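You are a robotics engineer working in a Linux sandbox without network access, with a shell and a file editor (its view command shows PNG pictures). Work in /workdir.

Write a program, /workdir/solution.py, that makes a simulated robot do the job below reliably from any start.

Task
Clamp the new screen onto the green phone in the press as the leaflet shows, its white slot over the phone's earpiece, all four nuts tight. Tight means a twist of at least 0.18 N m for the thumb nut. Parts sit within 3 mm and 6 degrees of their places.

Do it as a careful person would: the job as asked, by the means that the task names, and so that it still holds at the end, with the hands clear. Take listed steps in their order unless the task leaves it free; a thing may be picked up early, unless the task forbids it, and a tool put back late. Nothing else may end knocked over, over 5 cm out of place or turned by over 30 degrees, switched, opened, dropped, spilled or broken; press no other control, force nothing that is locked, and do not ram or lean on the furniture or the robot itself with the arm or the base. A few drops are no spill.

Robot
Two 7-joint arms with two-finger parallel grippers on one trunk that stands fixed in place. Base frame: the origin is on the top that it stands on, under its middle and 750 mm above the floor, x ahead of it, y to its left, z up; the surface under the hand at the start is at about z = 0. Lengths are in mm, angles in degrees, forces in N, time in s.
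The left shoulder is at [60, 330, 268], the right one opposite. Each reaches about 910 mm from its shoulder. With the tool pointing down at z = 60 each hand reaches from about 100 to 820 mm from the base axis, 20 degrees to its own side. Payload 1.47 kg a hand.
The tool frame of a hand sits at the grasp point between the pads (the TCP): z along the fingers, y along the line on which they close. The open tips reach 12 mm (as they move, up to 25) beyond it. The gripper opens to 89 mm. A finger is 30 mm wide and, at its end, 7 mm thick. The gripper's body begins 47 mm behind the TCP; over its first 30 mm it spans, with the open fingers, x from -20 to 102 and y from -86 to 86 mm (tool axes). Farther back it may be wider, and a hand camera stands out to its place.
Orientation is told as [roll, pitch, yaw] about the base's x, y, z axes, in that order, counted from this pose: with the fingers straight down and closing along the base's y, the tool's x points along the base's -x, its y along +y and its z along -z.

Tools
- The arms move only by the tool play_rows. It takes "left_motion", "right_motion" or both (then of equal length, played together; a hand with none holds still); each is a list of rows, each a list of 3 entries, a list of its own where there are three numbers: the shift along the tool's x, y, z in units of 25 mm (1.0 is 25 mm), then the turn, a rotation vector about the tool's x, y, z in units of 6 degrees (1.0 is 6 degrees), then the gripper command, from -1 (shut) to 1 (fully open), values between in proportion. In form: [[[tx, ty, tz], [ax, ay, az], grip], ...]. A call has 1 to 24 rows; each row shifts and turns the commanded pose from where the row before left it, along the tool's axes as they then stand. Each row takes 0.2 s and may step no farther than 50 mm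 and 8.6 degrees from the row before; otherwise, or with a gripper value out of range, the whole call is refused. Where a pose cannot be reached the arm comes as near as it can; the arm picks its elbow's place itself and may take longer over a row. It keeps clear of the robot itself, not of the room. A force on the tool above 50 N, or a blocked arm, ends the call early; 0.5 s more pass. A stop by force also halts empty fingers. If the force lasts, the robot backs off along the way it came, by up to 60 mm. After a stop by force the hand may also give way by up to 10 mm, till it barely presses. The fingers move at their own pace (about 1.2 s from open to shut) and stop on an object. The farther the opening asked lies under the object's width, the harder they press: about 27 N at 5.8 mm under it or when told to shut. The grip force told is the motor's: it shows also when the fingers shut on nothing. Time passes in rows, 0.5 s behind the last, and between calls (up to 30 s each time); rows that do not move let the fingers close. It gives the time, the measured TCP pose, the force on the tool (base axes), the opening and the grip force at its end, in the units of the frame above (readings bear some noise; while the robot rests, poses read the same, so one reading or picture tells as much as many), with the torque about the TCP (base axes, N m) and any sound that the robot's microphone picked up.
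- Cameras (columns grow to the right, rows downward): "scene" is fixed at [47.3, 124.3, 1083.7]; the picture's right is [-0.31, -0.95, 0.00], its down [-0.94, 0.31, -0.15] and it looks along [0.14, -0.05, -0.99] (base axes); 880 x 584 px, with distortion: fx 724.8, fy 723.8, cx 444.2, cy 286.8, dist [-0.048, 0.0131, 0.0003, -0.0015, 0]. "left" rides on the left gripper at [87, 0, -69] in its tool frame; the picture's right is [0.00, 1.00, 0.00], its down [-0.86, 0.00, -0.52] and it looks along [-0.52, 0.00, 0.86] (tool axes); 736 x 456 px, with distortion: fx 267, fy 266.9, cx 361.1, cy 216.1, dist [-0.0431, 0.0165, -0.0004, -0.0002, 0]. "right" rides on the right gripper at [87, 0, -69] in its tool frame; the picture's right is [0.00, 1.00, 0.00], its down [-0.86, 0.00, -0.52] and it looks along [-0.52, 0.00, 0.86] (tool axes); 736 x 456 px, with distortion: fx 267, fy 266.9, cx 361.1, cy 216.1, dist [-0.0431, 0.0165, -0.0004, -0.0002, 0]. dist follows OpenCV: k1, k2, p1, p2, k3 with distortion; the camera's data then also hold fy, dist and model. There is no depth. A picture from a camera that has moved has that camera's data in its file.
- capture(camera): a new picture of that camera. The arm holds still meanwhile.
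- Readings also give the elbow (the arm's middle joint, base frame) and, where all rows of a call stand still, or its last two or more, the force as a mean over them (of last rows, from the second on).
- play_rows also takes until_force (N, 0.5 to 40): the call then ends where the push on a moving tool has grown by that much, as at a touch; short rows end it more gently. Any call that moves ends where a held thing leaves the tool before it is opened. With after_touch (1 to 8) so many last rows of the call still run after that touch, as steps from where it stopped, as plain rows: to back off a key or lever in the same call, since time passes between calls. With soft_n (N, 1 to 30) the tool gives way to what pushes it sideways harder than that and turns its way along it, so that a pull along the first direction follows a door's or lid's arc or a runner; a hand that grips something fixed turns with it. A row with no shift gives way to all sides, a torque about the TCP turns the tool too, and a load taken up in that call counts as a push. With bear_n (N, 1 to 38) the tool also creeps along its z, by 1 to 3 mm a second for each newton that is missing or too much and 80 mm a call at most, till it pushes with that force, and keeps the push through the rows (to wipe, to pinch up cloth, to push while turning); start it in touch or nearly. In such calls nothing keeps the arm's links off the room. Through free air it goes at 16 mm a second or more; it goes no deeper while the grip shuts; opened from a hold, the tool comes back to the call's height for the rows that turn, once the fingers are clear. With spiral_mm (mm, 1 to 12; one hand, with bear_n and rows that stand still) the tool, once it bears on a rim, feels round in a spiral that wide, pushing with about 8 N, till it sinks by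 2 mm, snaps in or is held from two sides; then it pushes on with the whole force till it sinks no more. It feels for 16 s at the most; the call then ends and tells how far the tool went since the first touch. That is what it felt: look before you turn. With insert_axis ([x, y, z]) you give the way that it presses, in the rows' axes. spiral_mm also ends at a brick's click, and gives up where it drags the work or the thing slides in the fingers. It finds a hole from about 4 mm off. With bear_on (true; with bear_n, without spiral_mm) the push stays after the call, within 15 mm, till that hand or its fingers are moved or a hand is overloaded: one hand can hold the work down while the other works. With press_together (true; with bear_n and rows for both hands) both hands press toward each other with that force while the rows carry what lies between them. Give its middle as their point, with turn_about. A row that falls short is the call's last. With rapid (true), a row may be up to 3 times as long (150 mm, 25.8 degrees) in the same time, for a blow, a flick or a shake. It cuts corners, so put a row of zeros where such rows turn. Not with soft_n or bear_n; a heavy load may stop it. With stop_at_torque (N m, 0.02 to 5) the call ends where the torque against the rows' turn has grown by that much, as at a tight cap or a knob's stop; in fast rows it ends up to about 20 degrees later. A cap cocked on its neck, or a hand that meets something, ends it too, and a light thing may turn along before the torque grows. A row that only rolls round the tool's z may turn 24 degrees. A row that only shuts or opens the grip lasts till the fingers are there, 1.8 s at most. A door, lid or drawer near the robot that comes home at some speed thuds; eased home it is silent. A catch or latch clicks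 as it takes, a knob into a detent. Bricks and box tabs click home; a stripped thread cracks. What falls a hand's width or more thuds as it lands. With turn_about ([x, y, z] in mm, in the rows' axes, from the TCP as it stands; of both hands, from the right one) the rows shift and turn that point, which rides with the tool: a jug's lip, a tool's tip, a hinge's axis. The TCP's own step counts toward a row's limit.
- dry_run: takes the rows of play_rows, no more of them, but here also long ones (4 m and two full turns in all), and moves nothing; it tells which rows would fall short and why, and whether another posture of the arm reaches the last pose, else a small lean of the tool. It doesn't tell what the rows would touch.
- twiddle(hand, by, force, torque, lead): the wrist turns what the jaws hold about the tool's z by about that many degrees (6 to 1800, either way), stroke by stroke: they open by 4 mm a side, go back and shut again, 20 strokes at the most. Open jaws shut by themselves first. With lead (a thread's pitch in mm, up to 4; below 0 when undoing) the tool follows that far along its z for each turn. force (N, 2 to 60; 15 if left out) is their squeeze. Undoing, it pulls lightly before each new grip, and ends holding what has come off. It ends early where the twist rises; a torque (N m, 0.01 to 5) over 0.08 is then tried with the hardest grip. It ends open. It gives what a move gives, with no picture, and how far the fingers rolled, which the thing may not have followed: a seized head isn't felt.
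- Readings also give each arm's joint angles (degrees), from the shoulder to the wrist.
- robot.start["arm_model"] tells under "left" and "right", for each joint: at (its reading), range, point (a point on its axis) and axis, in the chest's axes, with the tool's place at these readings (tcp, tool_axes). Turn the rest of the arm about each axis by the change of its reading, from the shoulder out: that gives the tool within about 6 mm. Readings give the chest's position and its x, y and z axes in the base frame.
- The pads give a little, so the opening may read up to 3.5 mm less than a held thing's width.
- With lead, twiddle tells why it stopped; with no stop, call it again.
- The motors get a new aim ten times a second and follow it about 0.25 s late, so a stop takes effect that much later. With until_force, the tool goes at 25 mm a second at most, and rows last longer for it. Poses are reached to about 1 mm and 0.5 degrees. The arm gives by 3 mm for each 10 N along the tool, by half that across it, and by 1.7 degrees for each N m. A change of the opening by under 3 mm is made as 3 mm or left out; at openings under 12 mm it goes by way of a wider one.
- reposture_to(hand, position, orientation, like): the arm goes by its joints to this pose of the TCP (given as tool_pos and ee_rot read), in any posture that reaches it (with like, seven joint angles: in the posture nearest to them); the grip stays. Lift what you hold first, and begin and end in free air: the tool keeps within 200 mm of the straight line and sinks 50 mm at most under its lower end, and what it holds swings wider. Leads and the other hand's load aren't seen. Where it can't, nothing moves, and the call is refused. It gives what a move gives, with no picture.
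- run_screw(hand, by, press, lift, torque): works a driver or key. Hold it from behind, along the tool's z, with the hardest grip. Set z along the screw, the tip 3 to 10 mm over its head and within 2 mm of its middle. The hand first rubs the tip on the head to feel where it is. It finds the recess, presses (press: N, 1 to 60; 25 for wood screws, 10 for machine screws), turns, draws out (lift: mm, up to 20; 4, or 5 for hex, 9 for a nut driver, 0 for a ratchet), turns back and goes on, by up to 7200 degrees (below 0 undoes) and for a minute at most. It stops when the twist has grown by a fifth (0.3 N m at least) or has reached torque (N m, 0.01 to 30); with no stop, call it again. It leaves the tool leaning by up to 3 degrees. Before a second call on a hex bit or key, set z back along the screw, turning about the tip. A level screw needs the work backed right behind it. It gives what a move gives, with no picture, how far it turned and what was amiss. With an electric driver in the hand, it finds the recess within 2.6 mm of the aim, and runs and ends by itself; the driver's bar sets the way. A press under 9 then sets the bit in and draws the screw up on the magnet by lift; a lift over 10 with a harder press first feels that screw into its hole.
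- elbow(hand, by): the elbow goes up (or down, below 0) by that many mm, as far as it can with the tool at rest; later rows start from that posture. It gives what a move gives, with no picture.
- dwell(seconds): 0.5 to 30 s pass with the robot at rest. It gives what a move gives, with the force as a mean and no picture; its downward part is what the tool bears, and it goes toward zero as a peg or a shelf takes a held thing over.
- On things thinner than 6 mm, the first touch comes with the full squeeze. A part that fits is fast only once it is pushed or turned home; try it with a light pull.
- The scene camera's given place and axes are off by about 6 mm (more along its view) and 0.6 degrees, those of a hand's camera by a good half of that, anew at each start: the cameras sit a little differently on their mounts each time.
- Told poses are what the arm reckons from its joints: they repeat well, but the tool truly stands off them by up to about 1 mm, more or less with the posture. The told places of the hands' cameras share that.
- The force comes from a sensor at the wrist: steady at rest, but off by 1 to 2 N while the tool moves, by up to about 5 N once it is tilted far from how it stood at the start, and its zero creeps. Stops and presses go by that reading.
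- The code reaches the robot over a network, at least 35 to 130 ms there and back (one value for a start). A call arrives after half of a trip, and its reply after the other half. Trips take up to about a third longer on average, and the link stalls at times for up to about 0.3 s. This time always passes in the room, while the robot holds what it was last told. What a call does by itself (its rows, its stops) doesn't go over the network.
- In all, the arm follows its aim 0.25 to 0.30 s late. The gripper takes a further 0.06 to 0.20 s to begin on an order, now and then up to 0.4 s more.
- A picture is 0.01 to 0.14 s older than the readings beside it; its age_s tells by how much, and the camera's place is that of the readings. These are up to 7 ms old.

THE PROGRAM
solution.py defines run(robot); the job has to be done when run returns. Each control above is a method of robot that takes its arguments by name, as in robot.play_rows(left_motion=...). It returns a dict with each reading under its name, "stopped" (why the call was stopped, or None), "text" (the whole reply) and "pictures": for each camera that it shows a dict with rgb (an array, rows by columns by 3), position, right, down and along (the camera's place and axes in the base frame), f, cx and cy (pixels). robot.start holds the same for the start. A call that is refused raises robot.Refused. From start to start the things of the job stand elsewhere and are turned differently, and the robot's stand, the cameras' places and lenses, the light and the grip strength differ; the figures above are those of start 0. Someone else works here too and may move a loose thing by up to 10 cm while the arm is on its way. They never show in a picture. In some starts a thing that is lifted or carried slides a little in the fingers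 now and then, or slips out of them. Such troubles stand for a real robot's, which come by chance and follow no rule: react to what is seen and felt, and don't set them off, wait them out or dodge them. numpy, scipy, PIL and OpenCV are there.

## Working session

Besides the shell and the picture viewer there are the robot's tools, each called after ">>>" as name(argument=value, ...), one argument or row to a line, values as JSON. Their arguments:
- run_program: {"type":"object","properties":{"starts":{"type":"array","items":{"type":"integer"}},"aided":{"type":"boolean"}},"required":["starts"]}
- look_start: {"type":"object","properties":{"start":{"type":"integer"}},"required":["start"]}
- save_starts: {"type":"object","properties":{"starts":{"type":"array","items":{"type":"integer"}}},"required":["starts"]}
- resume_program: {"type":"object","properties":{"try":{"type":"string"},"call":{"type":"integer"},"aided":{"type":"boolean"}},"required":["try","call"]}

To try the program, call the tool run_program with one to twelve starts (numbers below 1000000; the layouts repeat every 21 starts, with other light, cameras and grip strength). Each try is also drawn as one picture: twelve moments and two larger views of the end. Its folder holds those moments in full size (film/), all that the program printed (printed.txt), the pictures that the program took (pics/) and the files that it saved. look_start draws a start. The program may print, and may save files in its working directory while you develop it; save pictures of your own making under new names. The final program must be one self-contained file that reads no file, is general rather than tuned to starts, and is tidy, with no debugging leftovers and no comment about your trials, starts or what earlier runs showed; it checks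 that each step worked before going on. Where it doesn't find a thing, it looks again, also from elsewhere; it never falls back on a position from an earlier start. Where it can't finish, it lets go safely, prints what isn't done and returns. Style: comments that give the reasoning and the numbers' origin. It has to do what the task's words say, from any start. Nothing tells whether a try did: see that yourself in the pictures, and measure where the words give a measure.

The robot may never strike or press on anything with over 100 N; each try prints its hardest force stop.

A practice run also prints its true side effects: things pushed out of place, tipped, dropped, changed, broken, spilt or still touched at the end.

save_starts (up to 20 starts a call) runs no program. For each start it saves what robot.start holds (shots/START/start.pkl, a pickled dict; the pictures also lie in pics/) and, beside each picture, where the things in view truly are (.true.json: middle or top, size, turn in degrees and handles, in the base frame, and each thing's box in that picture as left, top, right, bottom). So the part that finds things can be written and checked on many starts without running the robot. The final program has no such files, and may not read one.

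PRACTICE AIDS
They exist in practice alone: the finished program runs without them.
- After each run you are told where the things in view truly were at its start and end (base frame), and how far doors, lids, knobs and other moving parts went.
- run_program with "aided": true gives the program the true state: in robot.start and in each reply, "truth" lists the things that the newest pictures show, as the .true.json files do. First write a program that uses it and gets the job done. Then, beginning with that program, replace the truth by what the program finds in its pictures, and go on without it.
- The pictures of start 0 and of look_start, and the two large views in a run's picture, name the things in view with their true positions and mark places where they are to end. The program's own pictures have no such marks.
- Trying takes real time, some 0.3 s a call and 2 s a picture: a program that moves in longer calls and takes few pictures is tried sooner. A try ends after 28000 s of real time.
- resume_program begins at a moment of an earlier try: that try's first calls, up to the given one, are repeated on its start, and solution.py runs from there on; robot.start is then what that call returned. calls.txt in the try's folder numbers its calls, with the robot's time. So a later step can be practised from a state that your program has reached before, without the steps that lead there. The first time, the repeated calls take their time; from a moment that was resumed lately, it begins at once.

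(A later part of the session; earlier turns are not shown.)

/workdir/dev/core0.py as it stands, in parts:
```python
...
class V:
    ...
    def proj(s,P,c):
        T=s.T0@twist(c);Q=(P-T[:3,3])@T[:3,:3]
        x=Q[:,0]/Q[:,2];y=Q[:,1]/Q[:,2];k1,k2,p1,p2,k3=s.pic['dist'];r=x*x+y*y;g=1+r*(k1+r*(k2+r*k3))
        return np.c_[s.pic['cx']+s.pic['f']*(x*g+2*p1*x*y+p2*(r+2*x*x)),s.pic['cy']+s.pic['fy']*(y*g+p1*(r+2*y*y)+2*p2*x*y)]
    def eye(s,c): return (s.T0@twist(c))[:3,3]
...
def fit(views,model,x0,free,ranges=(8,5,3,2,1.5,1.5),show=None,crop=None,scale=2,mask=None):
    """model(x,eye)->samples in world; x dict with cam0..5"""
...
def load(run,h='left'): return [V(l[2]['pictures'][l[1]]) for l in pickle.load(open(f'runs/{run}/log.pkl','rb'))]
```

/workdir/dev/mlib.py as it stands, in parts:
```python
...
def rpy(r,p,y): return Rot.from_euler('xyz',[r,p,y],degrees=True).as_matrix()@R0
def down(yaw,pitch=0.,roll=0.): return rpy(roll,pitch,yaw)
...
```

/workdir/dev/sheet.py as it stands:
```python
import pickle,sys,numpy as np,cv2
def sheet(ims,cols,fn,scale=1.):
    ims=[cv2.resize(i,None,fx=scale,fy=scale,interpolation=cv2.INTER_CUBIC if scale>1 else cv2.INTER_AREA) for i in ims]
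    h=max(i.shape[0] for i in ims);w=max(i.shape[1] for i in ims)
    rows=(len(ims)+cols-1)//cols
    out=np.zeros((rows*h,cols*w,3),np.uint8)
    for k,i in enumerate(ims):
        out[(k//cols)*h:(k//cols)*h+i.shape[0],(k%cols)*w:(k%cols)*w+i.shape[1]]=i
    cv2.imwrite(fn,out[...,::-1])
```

>>> run_program(
  starts=[0],
  aided=true,
)

```text
start 0: the program ran to its end; ended at 225 s after 53 calls; force stops 0; side effects: none; picture: runs/012_start0/film.png
truly, at the start (base frame, mm): press base middle [397.0, 226.0, 32.0], turned -5.0 degrees; corner stop middle [88.0, 110.0, 10.0], turned 123.0 degrees; corner stop middle [187.0, 290.0, 10.0], turned -121.0 degrees; corner stop middle [317.0, 479.0, 10.0], turned -166.0 degrees; corner stop middle [203.0, 222.0, 10.0], turned -112.0 degrees; silicone pad middle [440.0, 57.0, 3.0], turned -71.0 degrees; screenless phone middle [202.0, 449.0, 4.0], turned -115.0 degrees; new screen middle [354.0, 380.0, 13.0], turned -90.0 degrees; press plate middle [504.0, 427.0, 5.0], turned 178.0 degrees; clamp bar middle [287.0, 52.0, 6.0], turned 159.0 degrees; clamp bar middle [160.0, -99.0, 6.0], turned 131.0 degrees; thick washer middle [242.0, -97.0, 12.0], turned -90.0 degrees; thick washer middle [292.0, -97.0, 12.0], turned -90.0 degrees; thick washer middle [342.0, -97.0, 12.0], turned -90.0 degrees; thick washer middle [392.0, -97.0, 12.0], turned -90.0 degrees; thumb nut middle [451.0, -81.0, 8.0], turned 16.0 degrees
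truly, at the end (base frame, mm): press base middle [396.0, 226.0, 32.0], turned -5.0 degrees; corner stop middle [88.0, 110.0, 10.0], turned 123.0 degrees; corner stop middle [187.0, 290.0, 10.0], turned -121.0 degrees; corner stop middle [337.0, 194.0, 30.0], turned -180.0 degrees; corner stop middle [203.0, 222.0, 10.0], turned -112.0 degrees; silicone pad middle [440.0, 57.0, 3.0], turned -71.0 degrees; screenless phone middle [202.0, 449.0, 4.0], turned -115.0 degrees; new screen middle [353.0, 387.0, 13.0], turned -90.0 degrees; press plate middle [504.0, 427.0, 5.0], turned 178.0 degrees; clamp bar middle [287.0, 52.0, 6.0], turned 159.0 degrees; clamp bar middle [160.0, -99.0, 6.0], turned 131.0 degrees; thick washer middle [242.0, -97.0, 12.0], turned -90.0 degrees; thick washer middle [292.0, -97.0, 12.0], turned -90.0 degrees; thick washer middle [342.0, -97.0, 12.0], turned -90.0 degrees; thick washer middle [392.0, -97.0, 12.0], turned -90.0 degrees; thumb nut middle [361.0, 277.0, 62.0], turned 3.0 degrees

right_ee_rot: [-0.1, 0.0, 114.1
gripped t 68.5 [451.0, -81.0, 31.7] [0.0, -0.1, -179.9] F [-0.3, 0.0, -0.2] T [0.0, -0.04, 0.0] w 28.0 26.8 None
lifted t 69.7 [449.7, -80.9, 130.6] [-0.1, 0.2, -179.9] F [0.2, -0.1, -0.6] T [0.0, 0.03, -0.01] w 28.0 26.6 None
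above t 73.0 [361.6, 277.2, 101.0] [0.0, 0.0, -179.7] F [0.0, -0.1, -0.7] T [0.01, 0.0, 0.0] w 27.6 27.1 None
stopped stopped in row 5 (left hand): the force on the tool changed by as much as was asked; the commanded pose now lies on the row's line, as far along as the tool got
touch t 74.6 [361.8, 277.0, 94.2] [0.1, 0.0, -179.7] F [2.5, -0.8, -4.4] T [-0.04, -0.04, -0.01] w 26.8 27.0 stopped in row 5 (left hand): the force on the tool changed by as much as was asked; the commanded pose now lies on the row's line, as far along as the tool got
twiddle t 116.1 [359.7, 277.1, 91.5] [-0.5, 0.3, -0.1] F [-0.2, 0.0, -0.2] T [0.0, -0.03, 0.01] w 40.8 0.1 None
time_s: 116.1
left_tool_pos: [359.7, 277.1, 91.5]
left_ee_rot: [-0.5, 0.3, -0.1]
left_wrist_force: [-0.2, 0.0, -0.2]
left_mean force: [-0.17, 0.11, -0.14]
left_torque: [0.0, -0.03, 0.01]
left_gripper_width: 40.8
left_finger_force: 0.1
left_joint angles: [46.0, -22.5, -39.4, 159.8, -21.3, 40.1, -154.
[{'name': 'thumb nut', 'centre': [361.0, 277.0, 67.0], 'size': [28.0, 27.0, 16.0], 'yaw': 1.0, 'tilt': 0, 'foot_top_z': [59.0, 75.0]}]
twiddle t 165.9 [360.7, 277.0, 89.8] [0.3, 0.8, -0.2] F [-0.2, 0.1, -0.3] T [-0.02, -0.03, 0.0] w 40.8 0.1 None
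time_s: 165.9
left_tool_pos: [360.7, 277.0, 89.8]
left_ee_rot: [0.3, 0.8, -0.2]
left_wrist_force: [-0.2, 0.1, -0.3]
left_mean force: [-0.2, 0.13, -0.26]
left_torque: [-0.02, -0.03, 0.0]
left_gripper_width: 40.8
left_finger_force: 0.1
left_joint angles: [46.1, -21.1, -38.8, 159.2, -20.7, 40.4, -154.8
[{'name': 'thumb nut', 'centre': [361.0, 277.0, 64.0], 'size': [28.0, 27.0, 16.0], 'yaw': 0.0, 'tilt': 0, 'foot_top_z': [56.0, 72.0]}]
twiddle t 225.0 [360.5, 276.6, 87.2] [1.0, 0.4, 60.6] F [-0.1, 0.1, -0.3] T [-0.02, -0.01, 0.0] w 41.2 0.0 the twist at the wrist rose to the torque asked for
time_s: 225.0
left_tool_pos: [360.5, 276.6, 87.2]
left_ee_rot: [1.0, 0.4, 60.6]
left_wrist_force: [-0.1, 0.1, -0.3]
left_mean force: [-0.13, 0.13, -0.2]
left_torque: [-0.02, -0.01, 0.0]
left_gripper_width: 41.2
left_finger_force: 0.0
left_joint angles: [38.3, -18.7, -30.4, 159.4, -14.9, 38.9, -98.3]
[{'name': 'thumb nut', 'centre': [361.0, 277.0, 62.0], 'size': [28.0, 27.0, 16.0], 'yaw': 3.0, 'tilt': 0, 'foot_top_z': [54.0, 70.0]}]
```

```bash
cd /workdir; cut -c1-230 runs/012_start0/printed.txt | grep -v '^left_\|^right_\|^time_s' | head -40; python3 - <<'E'
import pickle,sys
sys.path.insert(0,'dev')
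from sheet import sheet
L=pickle.load(open('runs/012_start0/log.pkl','rb'))
print([l[0] for l in L])
ims=[l[2]['pictures'][l[1]]['rgb'][100:,120:620] for l in L]
sheet(ims[:12],4,'pics/s.png',0.9)
print(L[-1][3]['text'])
print(L[-2][3]['text'][-600:])
E
```

```text
gripped t 12.0 [312.1, 477.7, 29.5] [-0.1, 0.2, -165.8] F [0.0, -0.3, 0.6] T [0.0, -0.03, 0.01] w 32.0 26.7 None
lifted t 13.3 [312.2, 477.5, 129.0] [-0.2, -0.1, -166.3] F [0.0, -0.3, -0.3] T [0.04, 0.0, 0.0] w 32.0 26.4 None
above t 17.3 [322.2, 200.9, 62.4] [-0.2, 0.3, 174.8] F [-0.2, 0.0, -0.2] T [0.01, -0.03, 0.0] w 32.0 26.6 None
stopped stopped in row 6 (left hand): the force on the tool changed by as much as was asked; the commanded pose now lies on the row's line, as far along as the tool got
touch t 19.1 [322.9, 199.8, 55.0] [-0.1, 0.3, 174.8] F [-0.4, -0.6, 0.6] T [-0.01, 0.02, 0.0] w 32.0 27.6 stopped in row 6 (left hand): the force on the tool changed by as much as was asked; the commanded pose now lies on the row'
stopped stopped in row 2 (left hand): it sank and bears again, or is held from two sides; the commanded pose is now the measured one
spiral t 24.4 [322.0, 199.0, 43.5] [0.1, 0.1, 175.2] F [0.3, -0.4, 0.3] T [0.04, -0.04, 0.0] w 32.0 27.0 stopped in row 2 (left hand): it sank and bears again, or is held from two sides; the commanded pose is now the measured one
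out t 25.3 [321.2, 199.2, 73.3] [0.1, 0.1, 175.2] F [-0.1, -0.2, -0.2] T [0.04, -0.02, 0.0] w 32.0 27.0 None
above t 28.1 [320.5, 199.9, 61.5] [0.0, 0.0, 174.6] F [-0.1, 0.1, -0.2] T [-0.01, 0.0, 0.0] w 32.0 26.5 None
stopped stopped in row 6 (left hand): the force on the tool changed by as much as was asked; the commanded pose now lies on the row's line, as far along as the tool got
touch t 29.9 [321.4, 199.4, 54.7] [0.1, 0.2, 174.7] F [2.1, -0.1, 0.8] T [-0.06, -0.04, 0.02] w 32.0 27.3 stopped in row 6 (left hand): the force on the tool changed by as much as was asked; the commanded pose now lies on the row'
stopped stopped in row 2 (left hand): it sank and bears again, or is held from two sides; the commanded pose is now the measured one
spiral t 36.8 [321.8, 198.9, 43.4] [-0.1, 0.1, 175.0] F [1.1, 0.2, 0.5] T [-0.02, -0.04, 0.02] w 32.0 27.0 stopped in row 2 (left hand): it sank and bears again, or is held from two sides; the commanded pose is now the measured on
out t 37.7 [321.2, 199.2, 73.2] [-0.1, 0.0, 175.0] F [0.3, -0.2, 0.3] T [0.03, 0.04, 0.0] w 32.0 27.2 None
above t 39.7 [322.4, 197.0, 60.9] [0.4, -0.1, 174.9] F [0.0, 0.0, 0.2] T [0.0, 0.0, 0.0] w 32.0 0.5 None
stopped stopped in row 5 (left hand): the force on the tool changed by as much as was asked; the commanded pose now lies on the row's line, as far along as the tool got
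touch t 41.4 [322.7, 196.9, 56.4] [0.4, -0.1, 175.0] F [-0.4, 0.0, 0.6] T [0.03, -0.04, 0.01] w 32.0 27.1 stopped in row 5 (left hand): the force on the tool changed by as much as was asked; the commanded pose now lies on the row'
spiral t 58.4 [328.3, 193.6, 55.6] [-0.2, 1.1, 179.7] F [6.1, 10.2, 7.3] T [0.3, -0.36, 0.28] w 32.0 27.1 None
gripped t 68.5 [451.0, -81.0, 31.7] [0.0, -0.1, -179.9] F [-0.3, 0.0, -0.2] T [0.0, -0.04, 0.0] w 28.0 26.8 None
lifted t 69.7 [449.7, -80.9, 130.6] [-0.1, 0.2, -179.9] F [0.2, -0.1, -0.6] T [0.0, 0.03, -0.01] w 28.0 26.6 None
above t 73.0 [361.6, 277.2, 101.0] [0.0, 0.0, -179.7] F [0.0, -0.1, -0.7] T [0.01, 0.0, 0.0] w 27.6 27.1 None
stopped stopped in row 5 (left hand): the force on the tool changed by as much as was asked; the commanded pose now lies on the row's line, as far along as the tool got
touch t 74.6 [361.8, 277.0, 94.2] [0.1, 0.0, -179.7] F [2.5, -0.8, -4.4] T [-0.04, -0.04, -0.01] w 26.8 27.0 stopped in row 5 (left hand): the force on the tool changed by as much as was asked; the commanded pose now lies on the r
twiddle t 116.1 [359.7, 277.1, 91.5] [-0.5, 0.3, -0.1] F [-0.2, 0.0, -0.2] T [0.0, -0.03, 0.01] w 40.8 0.1 None
[{'name': 'thumb nut', 'centre': [361.0, 277.0, 67.0], 'size': [28.0, 27.0, 16.0], 'yaw': 1.0, 'tilt': 0, 'foot_top_z': [59.0, 75.0]}]
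twiddle t 165.9 [360.7, 277.0, 89.8] [0.3, 0.8, -0.2] F [-0.2, 0.1, -0.3] T [-0.02, -0.03, 0.0] w 40.8 0.1 None
[{'name': 'thumb nut', 'centre': [361.0, 277.0, 64.0], 'size': [28.0, 27.0, 16.0], 'yaw': 0.0, 'tilt': 0, 'foot_top_z': [56.0, 72.0]}]
twiddle t 225.0 [360.5, 276.6, 87.2] [1.0, 0.4, 60.6] F [-0.1, 0.1, -0.3] T [-0.02, -0.01, 0.0] w 41.2 0.0 the twist at the wrist rose to the torque asked for
[{'name': 'thumb nut', 'centre': [361.0, 277.0, 62.0], 'size': [28.0, 27.0, 16.0], 'yaw': 3.0, 'tilt': 0, 'foot_top_z': [54.0, 70.0]}]
['pre', 'grip', 'lift', 'above', 'in', 'above', 'in', 'above', 'in', 'after', 'pre', 'grip', 'lift', 'above', 'touch', 'tw', 'tw', 'tw']
time_s: 225.0
left_tool_pos: [360.5, 276.6, 87.2]
left_ee_rot: [1.0, 0.4, 60.6]
left_wrist_force: [-0.1, 0.1, -0.3]
left_mean force: [-0.13, 0.13, -0.2]
left_torque: [-0.02, -0.01, 0.0]
left_gripper_width: 41.2
left_finger_force: 0.0
left_joint angles: [38.3, -18.7, -30.4, 159.4, -14.9, 38.9, -98.3]
left_elbow: [36.9, 382.0, 560.2]
right_tool_pos: [200.0, -640.2, 299.9]
right_ee_rot: [-0.1, 0.0, 114.1]
right_wrist_force: [0.1, 0.7, -0.4]
right_mean force: [0.03, 0.63, -0.33]
right_torque: [-0.13, 0.01, -0.01]
right_gripper_width: 88.8
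right_finger_force: 0.0
right_joint angles: [-66.5, -27.1, 0.6, 130.8, 0.4, 76.3, -0.1]
right_elbow: [25.9, -250.1, 552.9]
chest position: [0.1, -0.1, 267.7]
chest axes: [[1.0, 0.0, 0.0], [0.0, 1.0, 0.0], [0.0, 0.0, 1.0]]
fingers rolled: 672.0
strokes: 6
stopped: the twist at the wrist rose to the torque asked for
ripper_width: 40.8
left_finger_force: 0.1
left_joint angles: [46.1, -21.1, -38.8, 159.2, -20.7, 40.4, -154.8]
left_elbow: [37.1, 401.1, 556.2]
right_tool_pos: [200.0, -640.2, 299.9]
right_ee_rot: [-0.1, 0.0, 114.1]
right_wrist_force: [0.2, 0.6, 0.0]
right_mean force: [0.26, 0.59, -0.05]
right_torque: [-0.1, 0.02, 0.0]
right_gripper_width: 88.8
right_finger_force: 0.2
right_joint angles: [-66.5, -27.1, 0.6, 130.8, 0.4, 76.3, -0.2]
right_elbow: [25.9, -250.1, 552.9]
chest position: [0.1, -0.1, 267.7]
chest axes: [[1.0, 0.0, 0.0], [0.0, 1.0, 0.0], [0.0, 0.0, 1.0]]
fingers rolled: 720.0
strokes: 5
```

View /workdir/pics/s.png

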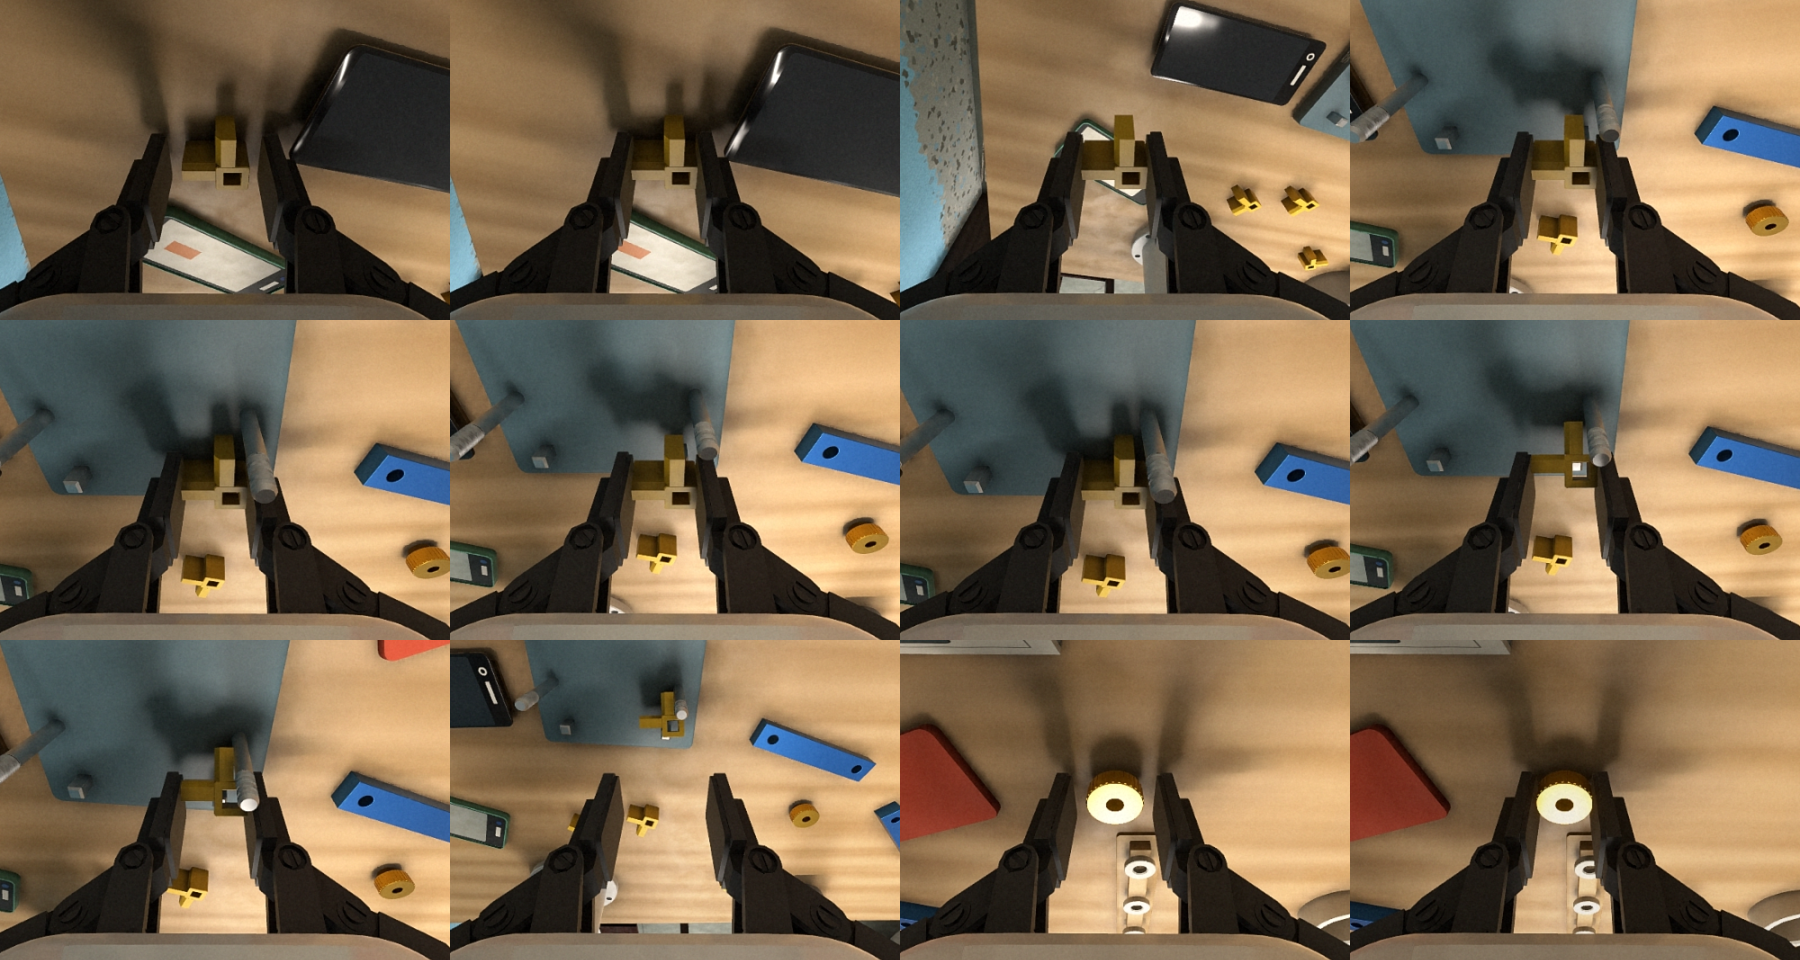

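```bash
cd /workdir
python3 - <<'E'
import pickle,sys,glob
import numpy as np
sys.path.insert(0,'dev')
from mlib import rpy
np.set_printoptions(suppress=True,linewidth=200)
for s in (0,1,2,3,4,5,33):
    st=pickle.load(open(f'shots/{s}/start.pkl','rb'))
    o=[]
    for h in ('left','right'):
        p=st['pictures'][h];R=rpy(*st[h+'_ee_rot']);t=np.array(st[h+'_tool_pos'])
        o+= [np.round(R.T@(np.array(p['position'])-t),2),np.round(R.T@np.array(p['along']),4)]
    print(s,*o,p['position'])
L=pickle.load(open('runs/012_start0/log.pkl','rb'))
for l in L:
    h='left';p=l[2]['pictures'][h];R=rpy(*l[3][h+'_ee_rot']);t=np.array(l[3][h+'_tool_pos'])
    print(l[0],np.round(R.T@(np.array(p['position'])-t),2),np.round(R.T@np.array(p['along']),4),p['age_s'])
print(st['arm_model']['left']);print([k for k in st if k!='pictures'])
E
```

```text
0 [ 87.1  -0.1 -70.1] [-0.5167 -0.0001  0.8562] [ 86.3  -0.6 -69.8] [-0.5158 -0.0008  0.8567] [374.6 -45.8 320.8]
1 [ 86.48  -0.08 -70.35] [-0.5185  0.0013  0.8551] [ 86.4   0.9 -70.1] [-0.5186  0.0016  0.8551] [375.8  13.  315.3]
2 [ 86.32   0.35 -70.45] [-0.5165  0.0011  0.8563] [ 87.4   0.2 -69.8] [-0.5154  0.0005  0.857 ] [374.3  27.9 356. ]
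3 [ 86.9   -0.28 -70.3 ] [-0.5177 -0.0021  0.8556] [ 86.    0.2 -70. ] [-0.5171 -0.0018  0.8559] [376.6   9.7 415.2]
4 [ 86.48   0.2  -70.35] [-0.5173  0.001   0.8558] [ 87.7   0.1 -69.5] [-0.5172  0.0008  0.8558] [301.1  45.8 373.5]
5 [ 86.82  -0.03 -70.05] [-0.5182  0.001   0.8552] [ 86.6    0.67 -69.5 ] [-0.5184  0.0005  0.8551] [374.   46.2 315.3]
33 [ 86.58  -0.22 -70.55] [-0.5173 -0.      0.8558] [ 87.52   0.49 -69.55] [-0.518  -0.0003  0.8553] [ 396.2 -377.2  341.8]
pre [ 86.49   0.05 -70.35] [-0.5171 -0.0005  0.8559] 0.039
grip [ 86.66  -0.02 -70.2 ] [-0.5182 -0.0002  0.8553] 0.035
lift [ 86.63  -0.2  -70.55] [-0.5175  0.0003  0.8557] 0.021
above [ 86.34  -0.03 -69.85] [-0.5178  0.0007  0.8556] 0.049
in [ 86.32   0.11 -70.25] [-0.5173 -0.0003  0.8558] 0.024
above [ 86.43  -0.54 -70.4 ] [-0.5176  0.0013  0.8557] 0.023
in [ 86.67   0.04 -70.05] [-0.5186 -0.0004  0.855 ] 0.039
above [ 86.16  -0.18 -70.25] [-0.5183 -0.0004  0.8552] 0.035
in [ 86.57   0.01 -70.35] [-0.518   0.0006  0.8553] 0.049
after [ 86.57  -0.23 -70.35] [-0.5192  0.0002  0.8546] 0.028
pre [ 86.58   0.15 -70.35] [-0.5175 -0.      0.8556] 0.02
grip [ 86.58   0.15 -70.45] [-0.5175  0.0001  0.8556] 0.017
lift [ 86.85   0.23 -70.4 ] [-0.5178  0.0002  0.8556] 0.026
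above [ 86.4   -0.05 -69.8 ] [-0.5183 -0.      0.8552] 0.041
touch [ 86.4    0.17 -70.2 ] [-0.5176  0.0002  0.8557] 0.025
tw [ 86.67   0.14 -70.05] [-0.5164 -0.      0.8563] 0.05
tw [ 86.69  -0.23 -70.3 ] [-0.5158 -0.0009  0.8568] 0.035
tw [ 86.67  -0.04 -70.31] [-0.5159  0.0015  0.8566] 0.019
{'at': [35.48, -10.57, 3.8, 116.38, 0.78, 74.01, -140.98], 'range': [[-175.0, 175.0], [-116.0, 118.0], [-175.0, 175.0], [-3.0, 181.0], [-175.0, 175.0], [-95.0, 178.0], [-175.0, 175.0]], 'point': [[60.0, 330.0, 0.0], [60.0, 330.0, 0.0], [16.2, 361.2, 288.1], [56.1, 328.5, 297.7], [327.9, 106.9, 278.8], [327.9, 106.9, 278.8], [387.1, 58.9, 182.0]], 'axis': [[0.0, 0.0, -1.0], [0.5805, 0.8143, 0.0], [0.1494, -0.1065, -0.983], [0.6323, 0.7747, 0.0122], [-0.7474, 0.6058, 0.2728], [0.6294, 0.7771, -0.0009], [-0.0016, 0.0025, 1.0]], 'slides': [False, False, False, False, False, False, False], 'tcp': [387.4, 58.5, 32.2], 'tool_axes': [[-1.0, -0.0003, -0.0016], [-0.0003, 1.0, -0.0025], [0.0016, -0.0025, -1.0]]}
['stopped', 'text', 'time_s', 'left_tool_pos', 'left_ee_rot', 'left_wrist_force', 'left_torque', 'left_gripper_width', 'left_finger_force', 'left_joint angles', 'left_elbow', 'right_tool_pos', 'right_ee_rot', 'right_wrist_force', 'right_torque', 'right_gripper_width', 'right_finger_force', 'right_joint angles', 'right_elbow', 'chest position', 'chest axes', 'head pan, tilt', 'arm_model']
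```

```bash
cd /workdir; python3 - <<'E'
import pickle,sys,glob
import numpy as np
sys.path.insert(0,'dev')
from mlib import rpy
from scipy.spatial.transform import Rotation as Rot
np.set_printoptions(suppress=True,linewidth=200,precision=3)
L=pickle.load(open('runs/007_start0/log.pkl','rb'))
for l in L[6:]:
    h='left';p=l[2]['pictures'][h]
    print(l[0],p['position'],p['along'],l[3][h+'_tool_pos'],l[3][h+'_ee_rot'],l[3][h+'_gripper_width'])
# mean mount
A=[];
for d in glob.glob('runs/0*/log.pkl'):
    for l in pickle.load(open(d,'rb')):
        h=l[1]
        if h=='scene' or h+'_ee_rot' not in l[3]: continue
        p=l[2]['pictures'][h];R=rpy(*l[3][h+'_ee_rot']);t=np.array(l[3][h+'_tool_pos'])
        A.append(np.r_[h=='left',R.T@(np.array(p['position'])-t),R.T@np.array(p['along']),R.T@np.array(p['right'])])
A=np.array(A)
for k in (0,1): print(np.median(A[A[:,0]==k],0),A[A[:,0]==k].std(0))
E
```

```text
stop [318.2 201.4 106.4] [-0.769  0.136 -0.625] [214.8, 219.8, 70.2] [0.2, -20.1, 169.8] 88.8
w89 [350.9 150.1 101.5] [-0.519 -0.002 -0.855] [264.3, 150.1, 31.8] [0.0, -0.1, -179.8] 88.8
w76 [352.  149.4 102.5] [-0.519  0.003 -0.855] [265.5, 150.0, 32.4] [0.0, -0.1, 179.7] 76.0
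w68 [351.4 150.  102.2] [-0.518 -0.001 -0.855] [265.0, 149.6, 31.9] [0.0, 0.0, -179.8] 68.0
w61 [352.  149.7 101.9] [-0.518  0.003 -0.855] [265.7, 150.3, 31.8] [0.0, 0.0, 179.7] 60.8
w50 [351.9 150.6 101.5] [-0.517 -0.003 -0.856] [265.4, 150.5, 31.4] [0.1, 0.1, -179.8] 50.0
w40 [352.  150.5 102.2] [-0.517 -0.002 -0.856] [265.5, 150.2, 31.9] [0.0, 0.1, -179.8] 40.0
w32 [352.  149.9 102. ] [-0.52   0.001 -0.854] [265.1, 150.3, 32.0] [0.0, -0.2, 179.9] 32.0
w28 [351.1 150.1 102.9] [-0.513 -0.001 -0.859] [264.7, 150.1, 32.2] [0.1, 0.3, 179.9] 28.0
w24 [351.7 150.2 101.9] [-0.52   0.002 -0.854] [264.7, 150.4, 32.0] [0.0, -0.2, 179.9] 24.0
w20 [352.5 150.5 101.7] [-0.521 -0.002 -0.854] [265.8, 150.5, 31.9] [0.2, -0.2, 179.9] 20.0
w10 [351.6 149.9 102.8] [-0.511  0.    -0.859] [265.5, 150.1, 31.9] [-0.1, 0.4, -179.8] 10.0
w0 [351.2 150.  101.7] [-0.519  0.003 -0.855] [264.9, 150.0, 31.7] [-0.3, -0.1, -179.8] 0.0
[  0.     87.003   0.347 -69.459  -0.517   0.      0.856   0.      1.      0.   ] [0.    0.56  0.66  0.396 0.001 0.001 0.001 0.001 0.    0.001]
[  1.     87.061  -0.03  -70.247  -0.517  -0.      0.856  -0.      1.     -0.   ] [0.    0.408 0.253 0.229 0.001 0.001 0.001 0.001 0.    0.001]
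```

```bash
mkdir -p /workdir/src; cd /workdir; cat > src/a_geometry.py <<'E'
import itertools

import cv2
import numpy as np
from scipy import ndimage
from scipy.spatial import ConvexHull
from scipy.spatial.transform import Rotation


# --------------------------------------------------------------------------------------
# Poses: 4 x 4 matrices, in mm; angles are in degrees throughout.
# --------------------------------------------------------------------------------------

def frame(position=(0, 0, 0), axes=None):
    pose = np.eye(4)
    pose[:3, 3] = position
    if axes is not None:
        pose[:3, :3] = axes
    return pose


def shift(x=0.0, y=0.0, z=0.0):
    return frame((x, y, z))


def twist(motion):
    """A pose from six numbers: a shift and a rotation vector."""
    return frame(motion[:3], cv2.Rodrigues(np.radians(np.array(motion[3:], float)))[0])


def untwist(pose):
    return np.r_[pose[:3, 3], Rotation.from_matrix(pose[:3, :3]).as_rotvec(degrees=True)]


def turn(x=0.0, y=0.0, z=0.0):
    return twist((0, 0, 0, x, y, z))


def upright(x, y, yaw=0.0, z=0.0):
    return twist((x, y, z, 0, 0, yaw))


def inverse(pose):
    return frame(-pose[:3, :3].T @ pose[:3, 3], pose[:3, :3].T)


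def apply(pose, points):
    return np.asarray(points, float) @ pose[:3, :3].T + pose[:3, 3]


def place_of(pose):
    return pose[:3, 3]


def yaw_of(pose):
    return np.degrees(np.arctan2(pose[1, 0], pose[0, 0]))


def lean_of(pose):
    """How far a pose's z axis is from the vertical, up or down."""
    return np.degrees(np.arccos(min(1.0, abs(pose[2, 2]))))


def wrap(angle, period=360.0):
    return (angle + period / 2) % period - period / 2


def norm(vectors):
    return np.linalg.norm(vectors, axis=-1)


def unit(vectors):
    return vectors / np.maximum(norm(vectors), 1e-9)[..., None]


def apart(a, b):
    """The distance and the angle between two poses."""
    step = untwist(inverse(a) @ b)
    return norm(step[:3]), norm(step[3:])


def blend(a, b, share):
    return a @ twist(share * untwist(inverse(a) @ b))


def ramp(value, zero, one):
    """A soft threshold: 0 at `zero` and beyond, 1 at `one` and beyond."""
    return np.clip((value - zero) / (one - zero), 0, 1)


# The tool with its fingers straight down, from which the robot counts its orientation.
DOWN = turn(y=180)


def tool_pose(position, roll_pitch_yaw):
    return frame(position, Rotation.from_euler('xyz', roll_pitch_yaw, degrees=True).as_matrix()) @ DOWN


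def roll_pitch_yaw(pose):
    return Rotation.from_matrix((pose @ DOWN)[:3, :3]).as_euler('xyz', degrees=True)
E
cat > src/b_shapes.py <<'E'


# --------------------------------------------------------------------------------------
# The parts' shapes. All sizes were measured in close pictures of the kit.
# --------------------------------------------------------------------------------------

def oblong(length, width, radius=0.0, at=(0, 0), steps=4):
    """The outline of a rectangle with rounded corners, anticlockwise."""
    points = []
    for k, (sx, sy) in enumerate(((1, 1), (-1, 1), (-1, -1), (1, -1))):
        for angle in np.radians(90 * k + np.linspace(0, 90, steps if radius else 1)):
            points.append((sx * (length / 2 - radius) + radius * np.cos(angle),
                           sy * (width / 2 - radius) + radius * np.sin(angle)))
    return np.array(points) + at


def disc(diameter, at=(0, 0), sides=24):
    angles = np.arange(sides) * 2 * np.pi / sides
    return diameter / 2 * np.c_[np.cos(angles), np.sin(angles)] + at


def at_height(outline, z):
    return np.c_[outline, np.full(len(outline), float(z))]


class Shape:
    """Convex solids, which hide and obstruct, and samples of the edges that pictures show.

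    An edge sample is a point, the edge's direction, the normals of the two faces that
    meet there, and 1 if the edge is sharp or 0 if it shows only as an outline.
    """

    def __init__(self, spacing=4.0):
        self.spacing = spacing
        self.corners, self.planes, self.paints = [], [], []
        self.edges = np.zeros((0, 13))

    def solid(self, corners):
        self.corners.append(corners)
        self.planes.append(np.unique(ConvexHull(corners).equations.round(6), axis=0))
        return self

    def edge(self, a, b, normal1, normal2, sharp=1):
        # Long edges are sampled more thinly, so that short ones keep their say in a fit.
        length = norm(b - a)
        count = int(np.clip(round(length / self.spacing), 1, 14))
        points = a + (b - a) * ((np.arange(count) + 0.5) / count)[:, None]
        rest = np.r_[unit(b - a), normal1, normal2, sharp]
        self.edges = np.r_[self.edges, np.c_[points, np.tile(rest, (count, 1))]]

    def walls(self, outline, low, high, top=None, foot=True):
        """The edges of an upright body: its two rims and the corners between them."""
        under = at_height(outline, low)
        over = at_height(outline if top is None else top, high)
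        along = np.roll(under, -1, 0) - under
        outward = unit(np.cross(along, over - under))
        for i in range(len(under)):
            j = (i + 1) % len(under)
            self.edge(over[i], over[j], (0, 0, 1), outward[i])
            if foot:
                self.edge(under[i], under[j], (0, 0, -1), outward[i])
            if high - low > 3:
                self.edge(under[j], over[j], outward[i], outward[j], outward[i] @ outward[j] < 0.5)
        return self

    def prism(self, outline, low, high, top=None, foot=True):
        self.solid(np.r_[at_height(outline, low), at_height(outline if top is None else top, high)])
        return self.walls(outline, low, high, top, foot)

    def mark(self, outline, z):
        """The rim of a hole or of a patch on a face that looks up."""
        rim = at_height(outline, z)
        for a, b in zip(rim, np.roll(rim, -1, 0)):
            self.edge(a, b, (0, 0, 1), (0, 0, 1))
        return self

    def hides(self, eye, points):
        """Which of the points lie behind or in a solid, seen from `eye` (all in own axes)."""
        hidden = np.zeros(len(points), bool)
        for planes in self.planes:
            # Shrunk by 0.3 mm, so that a solid doesn't hide the edges on its own faces.
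            start = planes[:, :3] @ eye + planes[:, 3] + 0.3
            rate = (points - eye) @ planes[:, :3].T
            crossing = -start / np.where(abs(rate) < 1e-9, 1e-9, rate)
            enter = np.where(rate < 0, crossing, 0).max(1)
            leave = np.where(rate >= 0, crossing, 1).min(1)
            hidden |= enter < np.minimum(leave, 1)
        return hidden


BASE_TOP, PEG_TOP, STUD_TOP = 14.0, 27.0, 64.0
CORNERS = ((1, 1), (-1, 1), (-1, -1), (1, -1))
PEGS = np.array(CORNERS) * (75.5, 40.5)
STUDS = np.array(CORNERS) * (40.0, 48.0)


def press_shape():
    shape = Shape().prism(oblong(190, 130, 6), 0, BASE_TOP)
    for peg, stud in zip(PEGS, STUDS):
        shape.prism(oblong(8, 8, at=peg), BASE_TOP, PEG_TOP - 2)
        shape.mark(oblong(6, 6, at=peg), PEG_TOP)
        shape.prism(disc(7.6, stud, 12), BASE_TOP, STUD_TOP - 2, foot=False)
        shape.mark(disc(6, stud, 8), STUD_TOP)
    return shape


def stop_shape():
    """A square socket at the origin, with two arms that reach along -x and -y."""
    shape = Shape(2.5)

    def outline(inner):
        return np.array([(8, 8), (-8, 8), (-8, 1), (-24, 1), (-24, inner), (inner, inner),
                         (inner, -24), (1, -24), (1, -8), (8, -8)], float)
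    shape.walls(outline(-8), 0, 19, top=outline(-5.6))
    for block in (oblong(16, 16), oblong(25, 9, at=(-11.5, -3.5)), oblong(9, 25, at=(-3.5, -11.5))):
        top = np.where(block == -8, -5.6, block)
        shape.solid(np.r_[at_height(block, 0), at_height(top, 19)])
    return shape.mark(oblong(8.4, 8.4), 19)
E
cat > dev/lib.py <<'E'
import glob,pickle,sys,os
sys.path.insert(0,'/workdir/dev')
from sheet import sheet
def source(): return ''.join(open(f).read() for f in sorted(glob.glob('/workdir/src/*.py')))
E
python3 - <<'E'
import sys;sys.path.insert(0,'/workdir/dev')
from core0 import *
from sheet import sheet
V6=load('006_start0')
def crop(v,P,r,s):
    uv=v.proj(np.array([P],float),np.zeros(6))[0].astype(int)
    im=cv2.copyMakeBorder(v.rgb,r,r,r,r,cv2.BORDER_CONSTANT)[uv[1]:uv[1]+2*r,uv[0]:uv[0]+2*r]
    return cv2.resize(np.ascontiguousarray(im[::-1,::-1]),(s,s),interpolation=cv2.INTER_CUBIC)
V7=load('007_start0')
ims=[crop(v,(203,222,10),70,400) for v in V7[:7]]+[crop(v,(451,-81,8),60,400) for v in V6[31:34]]+[crop(v,(342,-97,12),70,400) for v in V6[34:36]]
sheet(ims,4,'pics/s.png')
E
```

```text
(no output)
```

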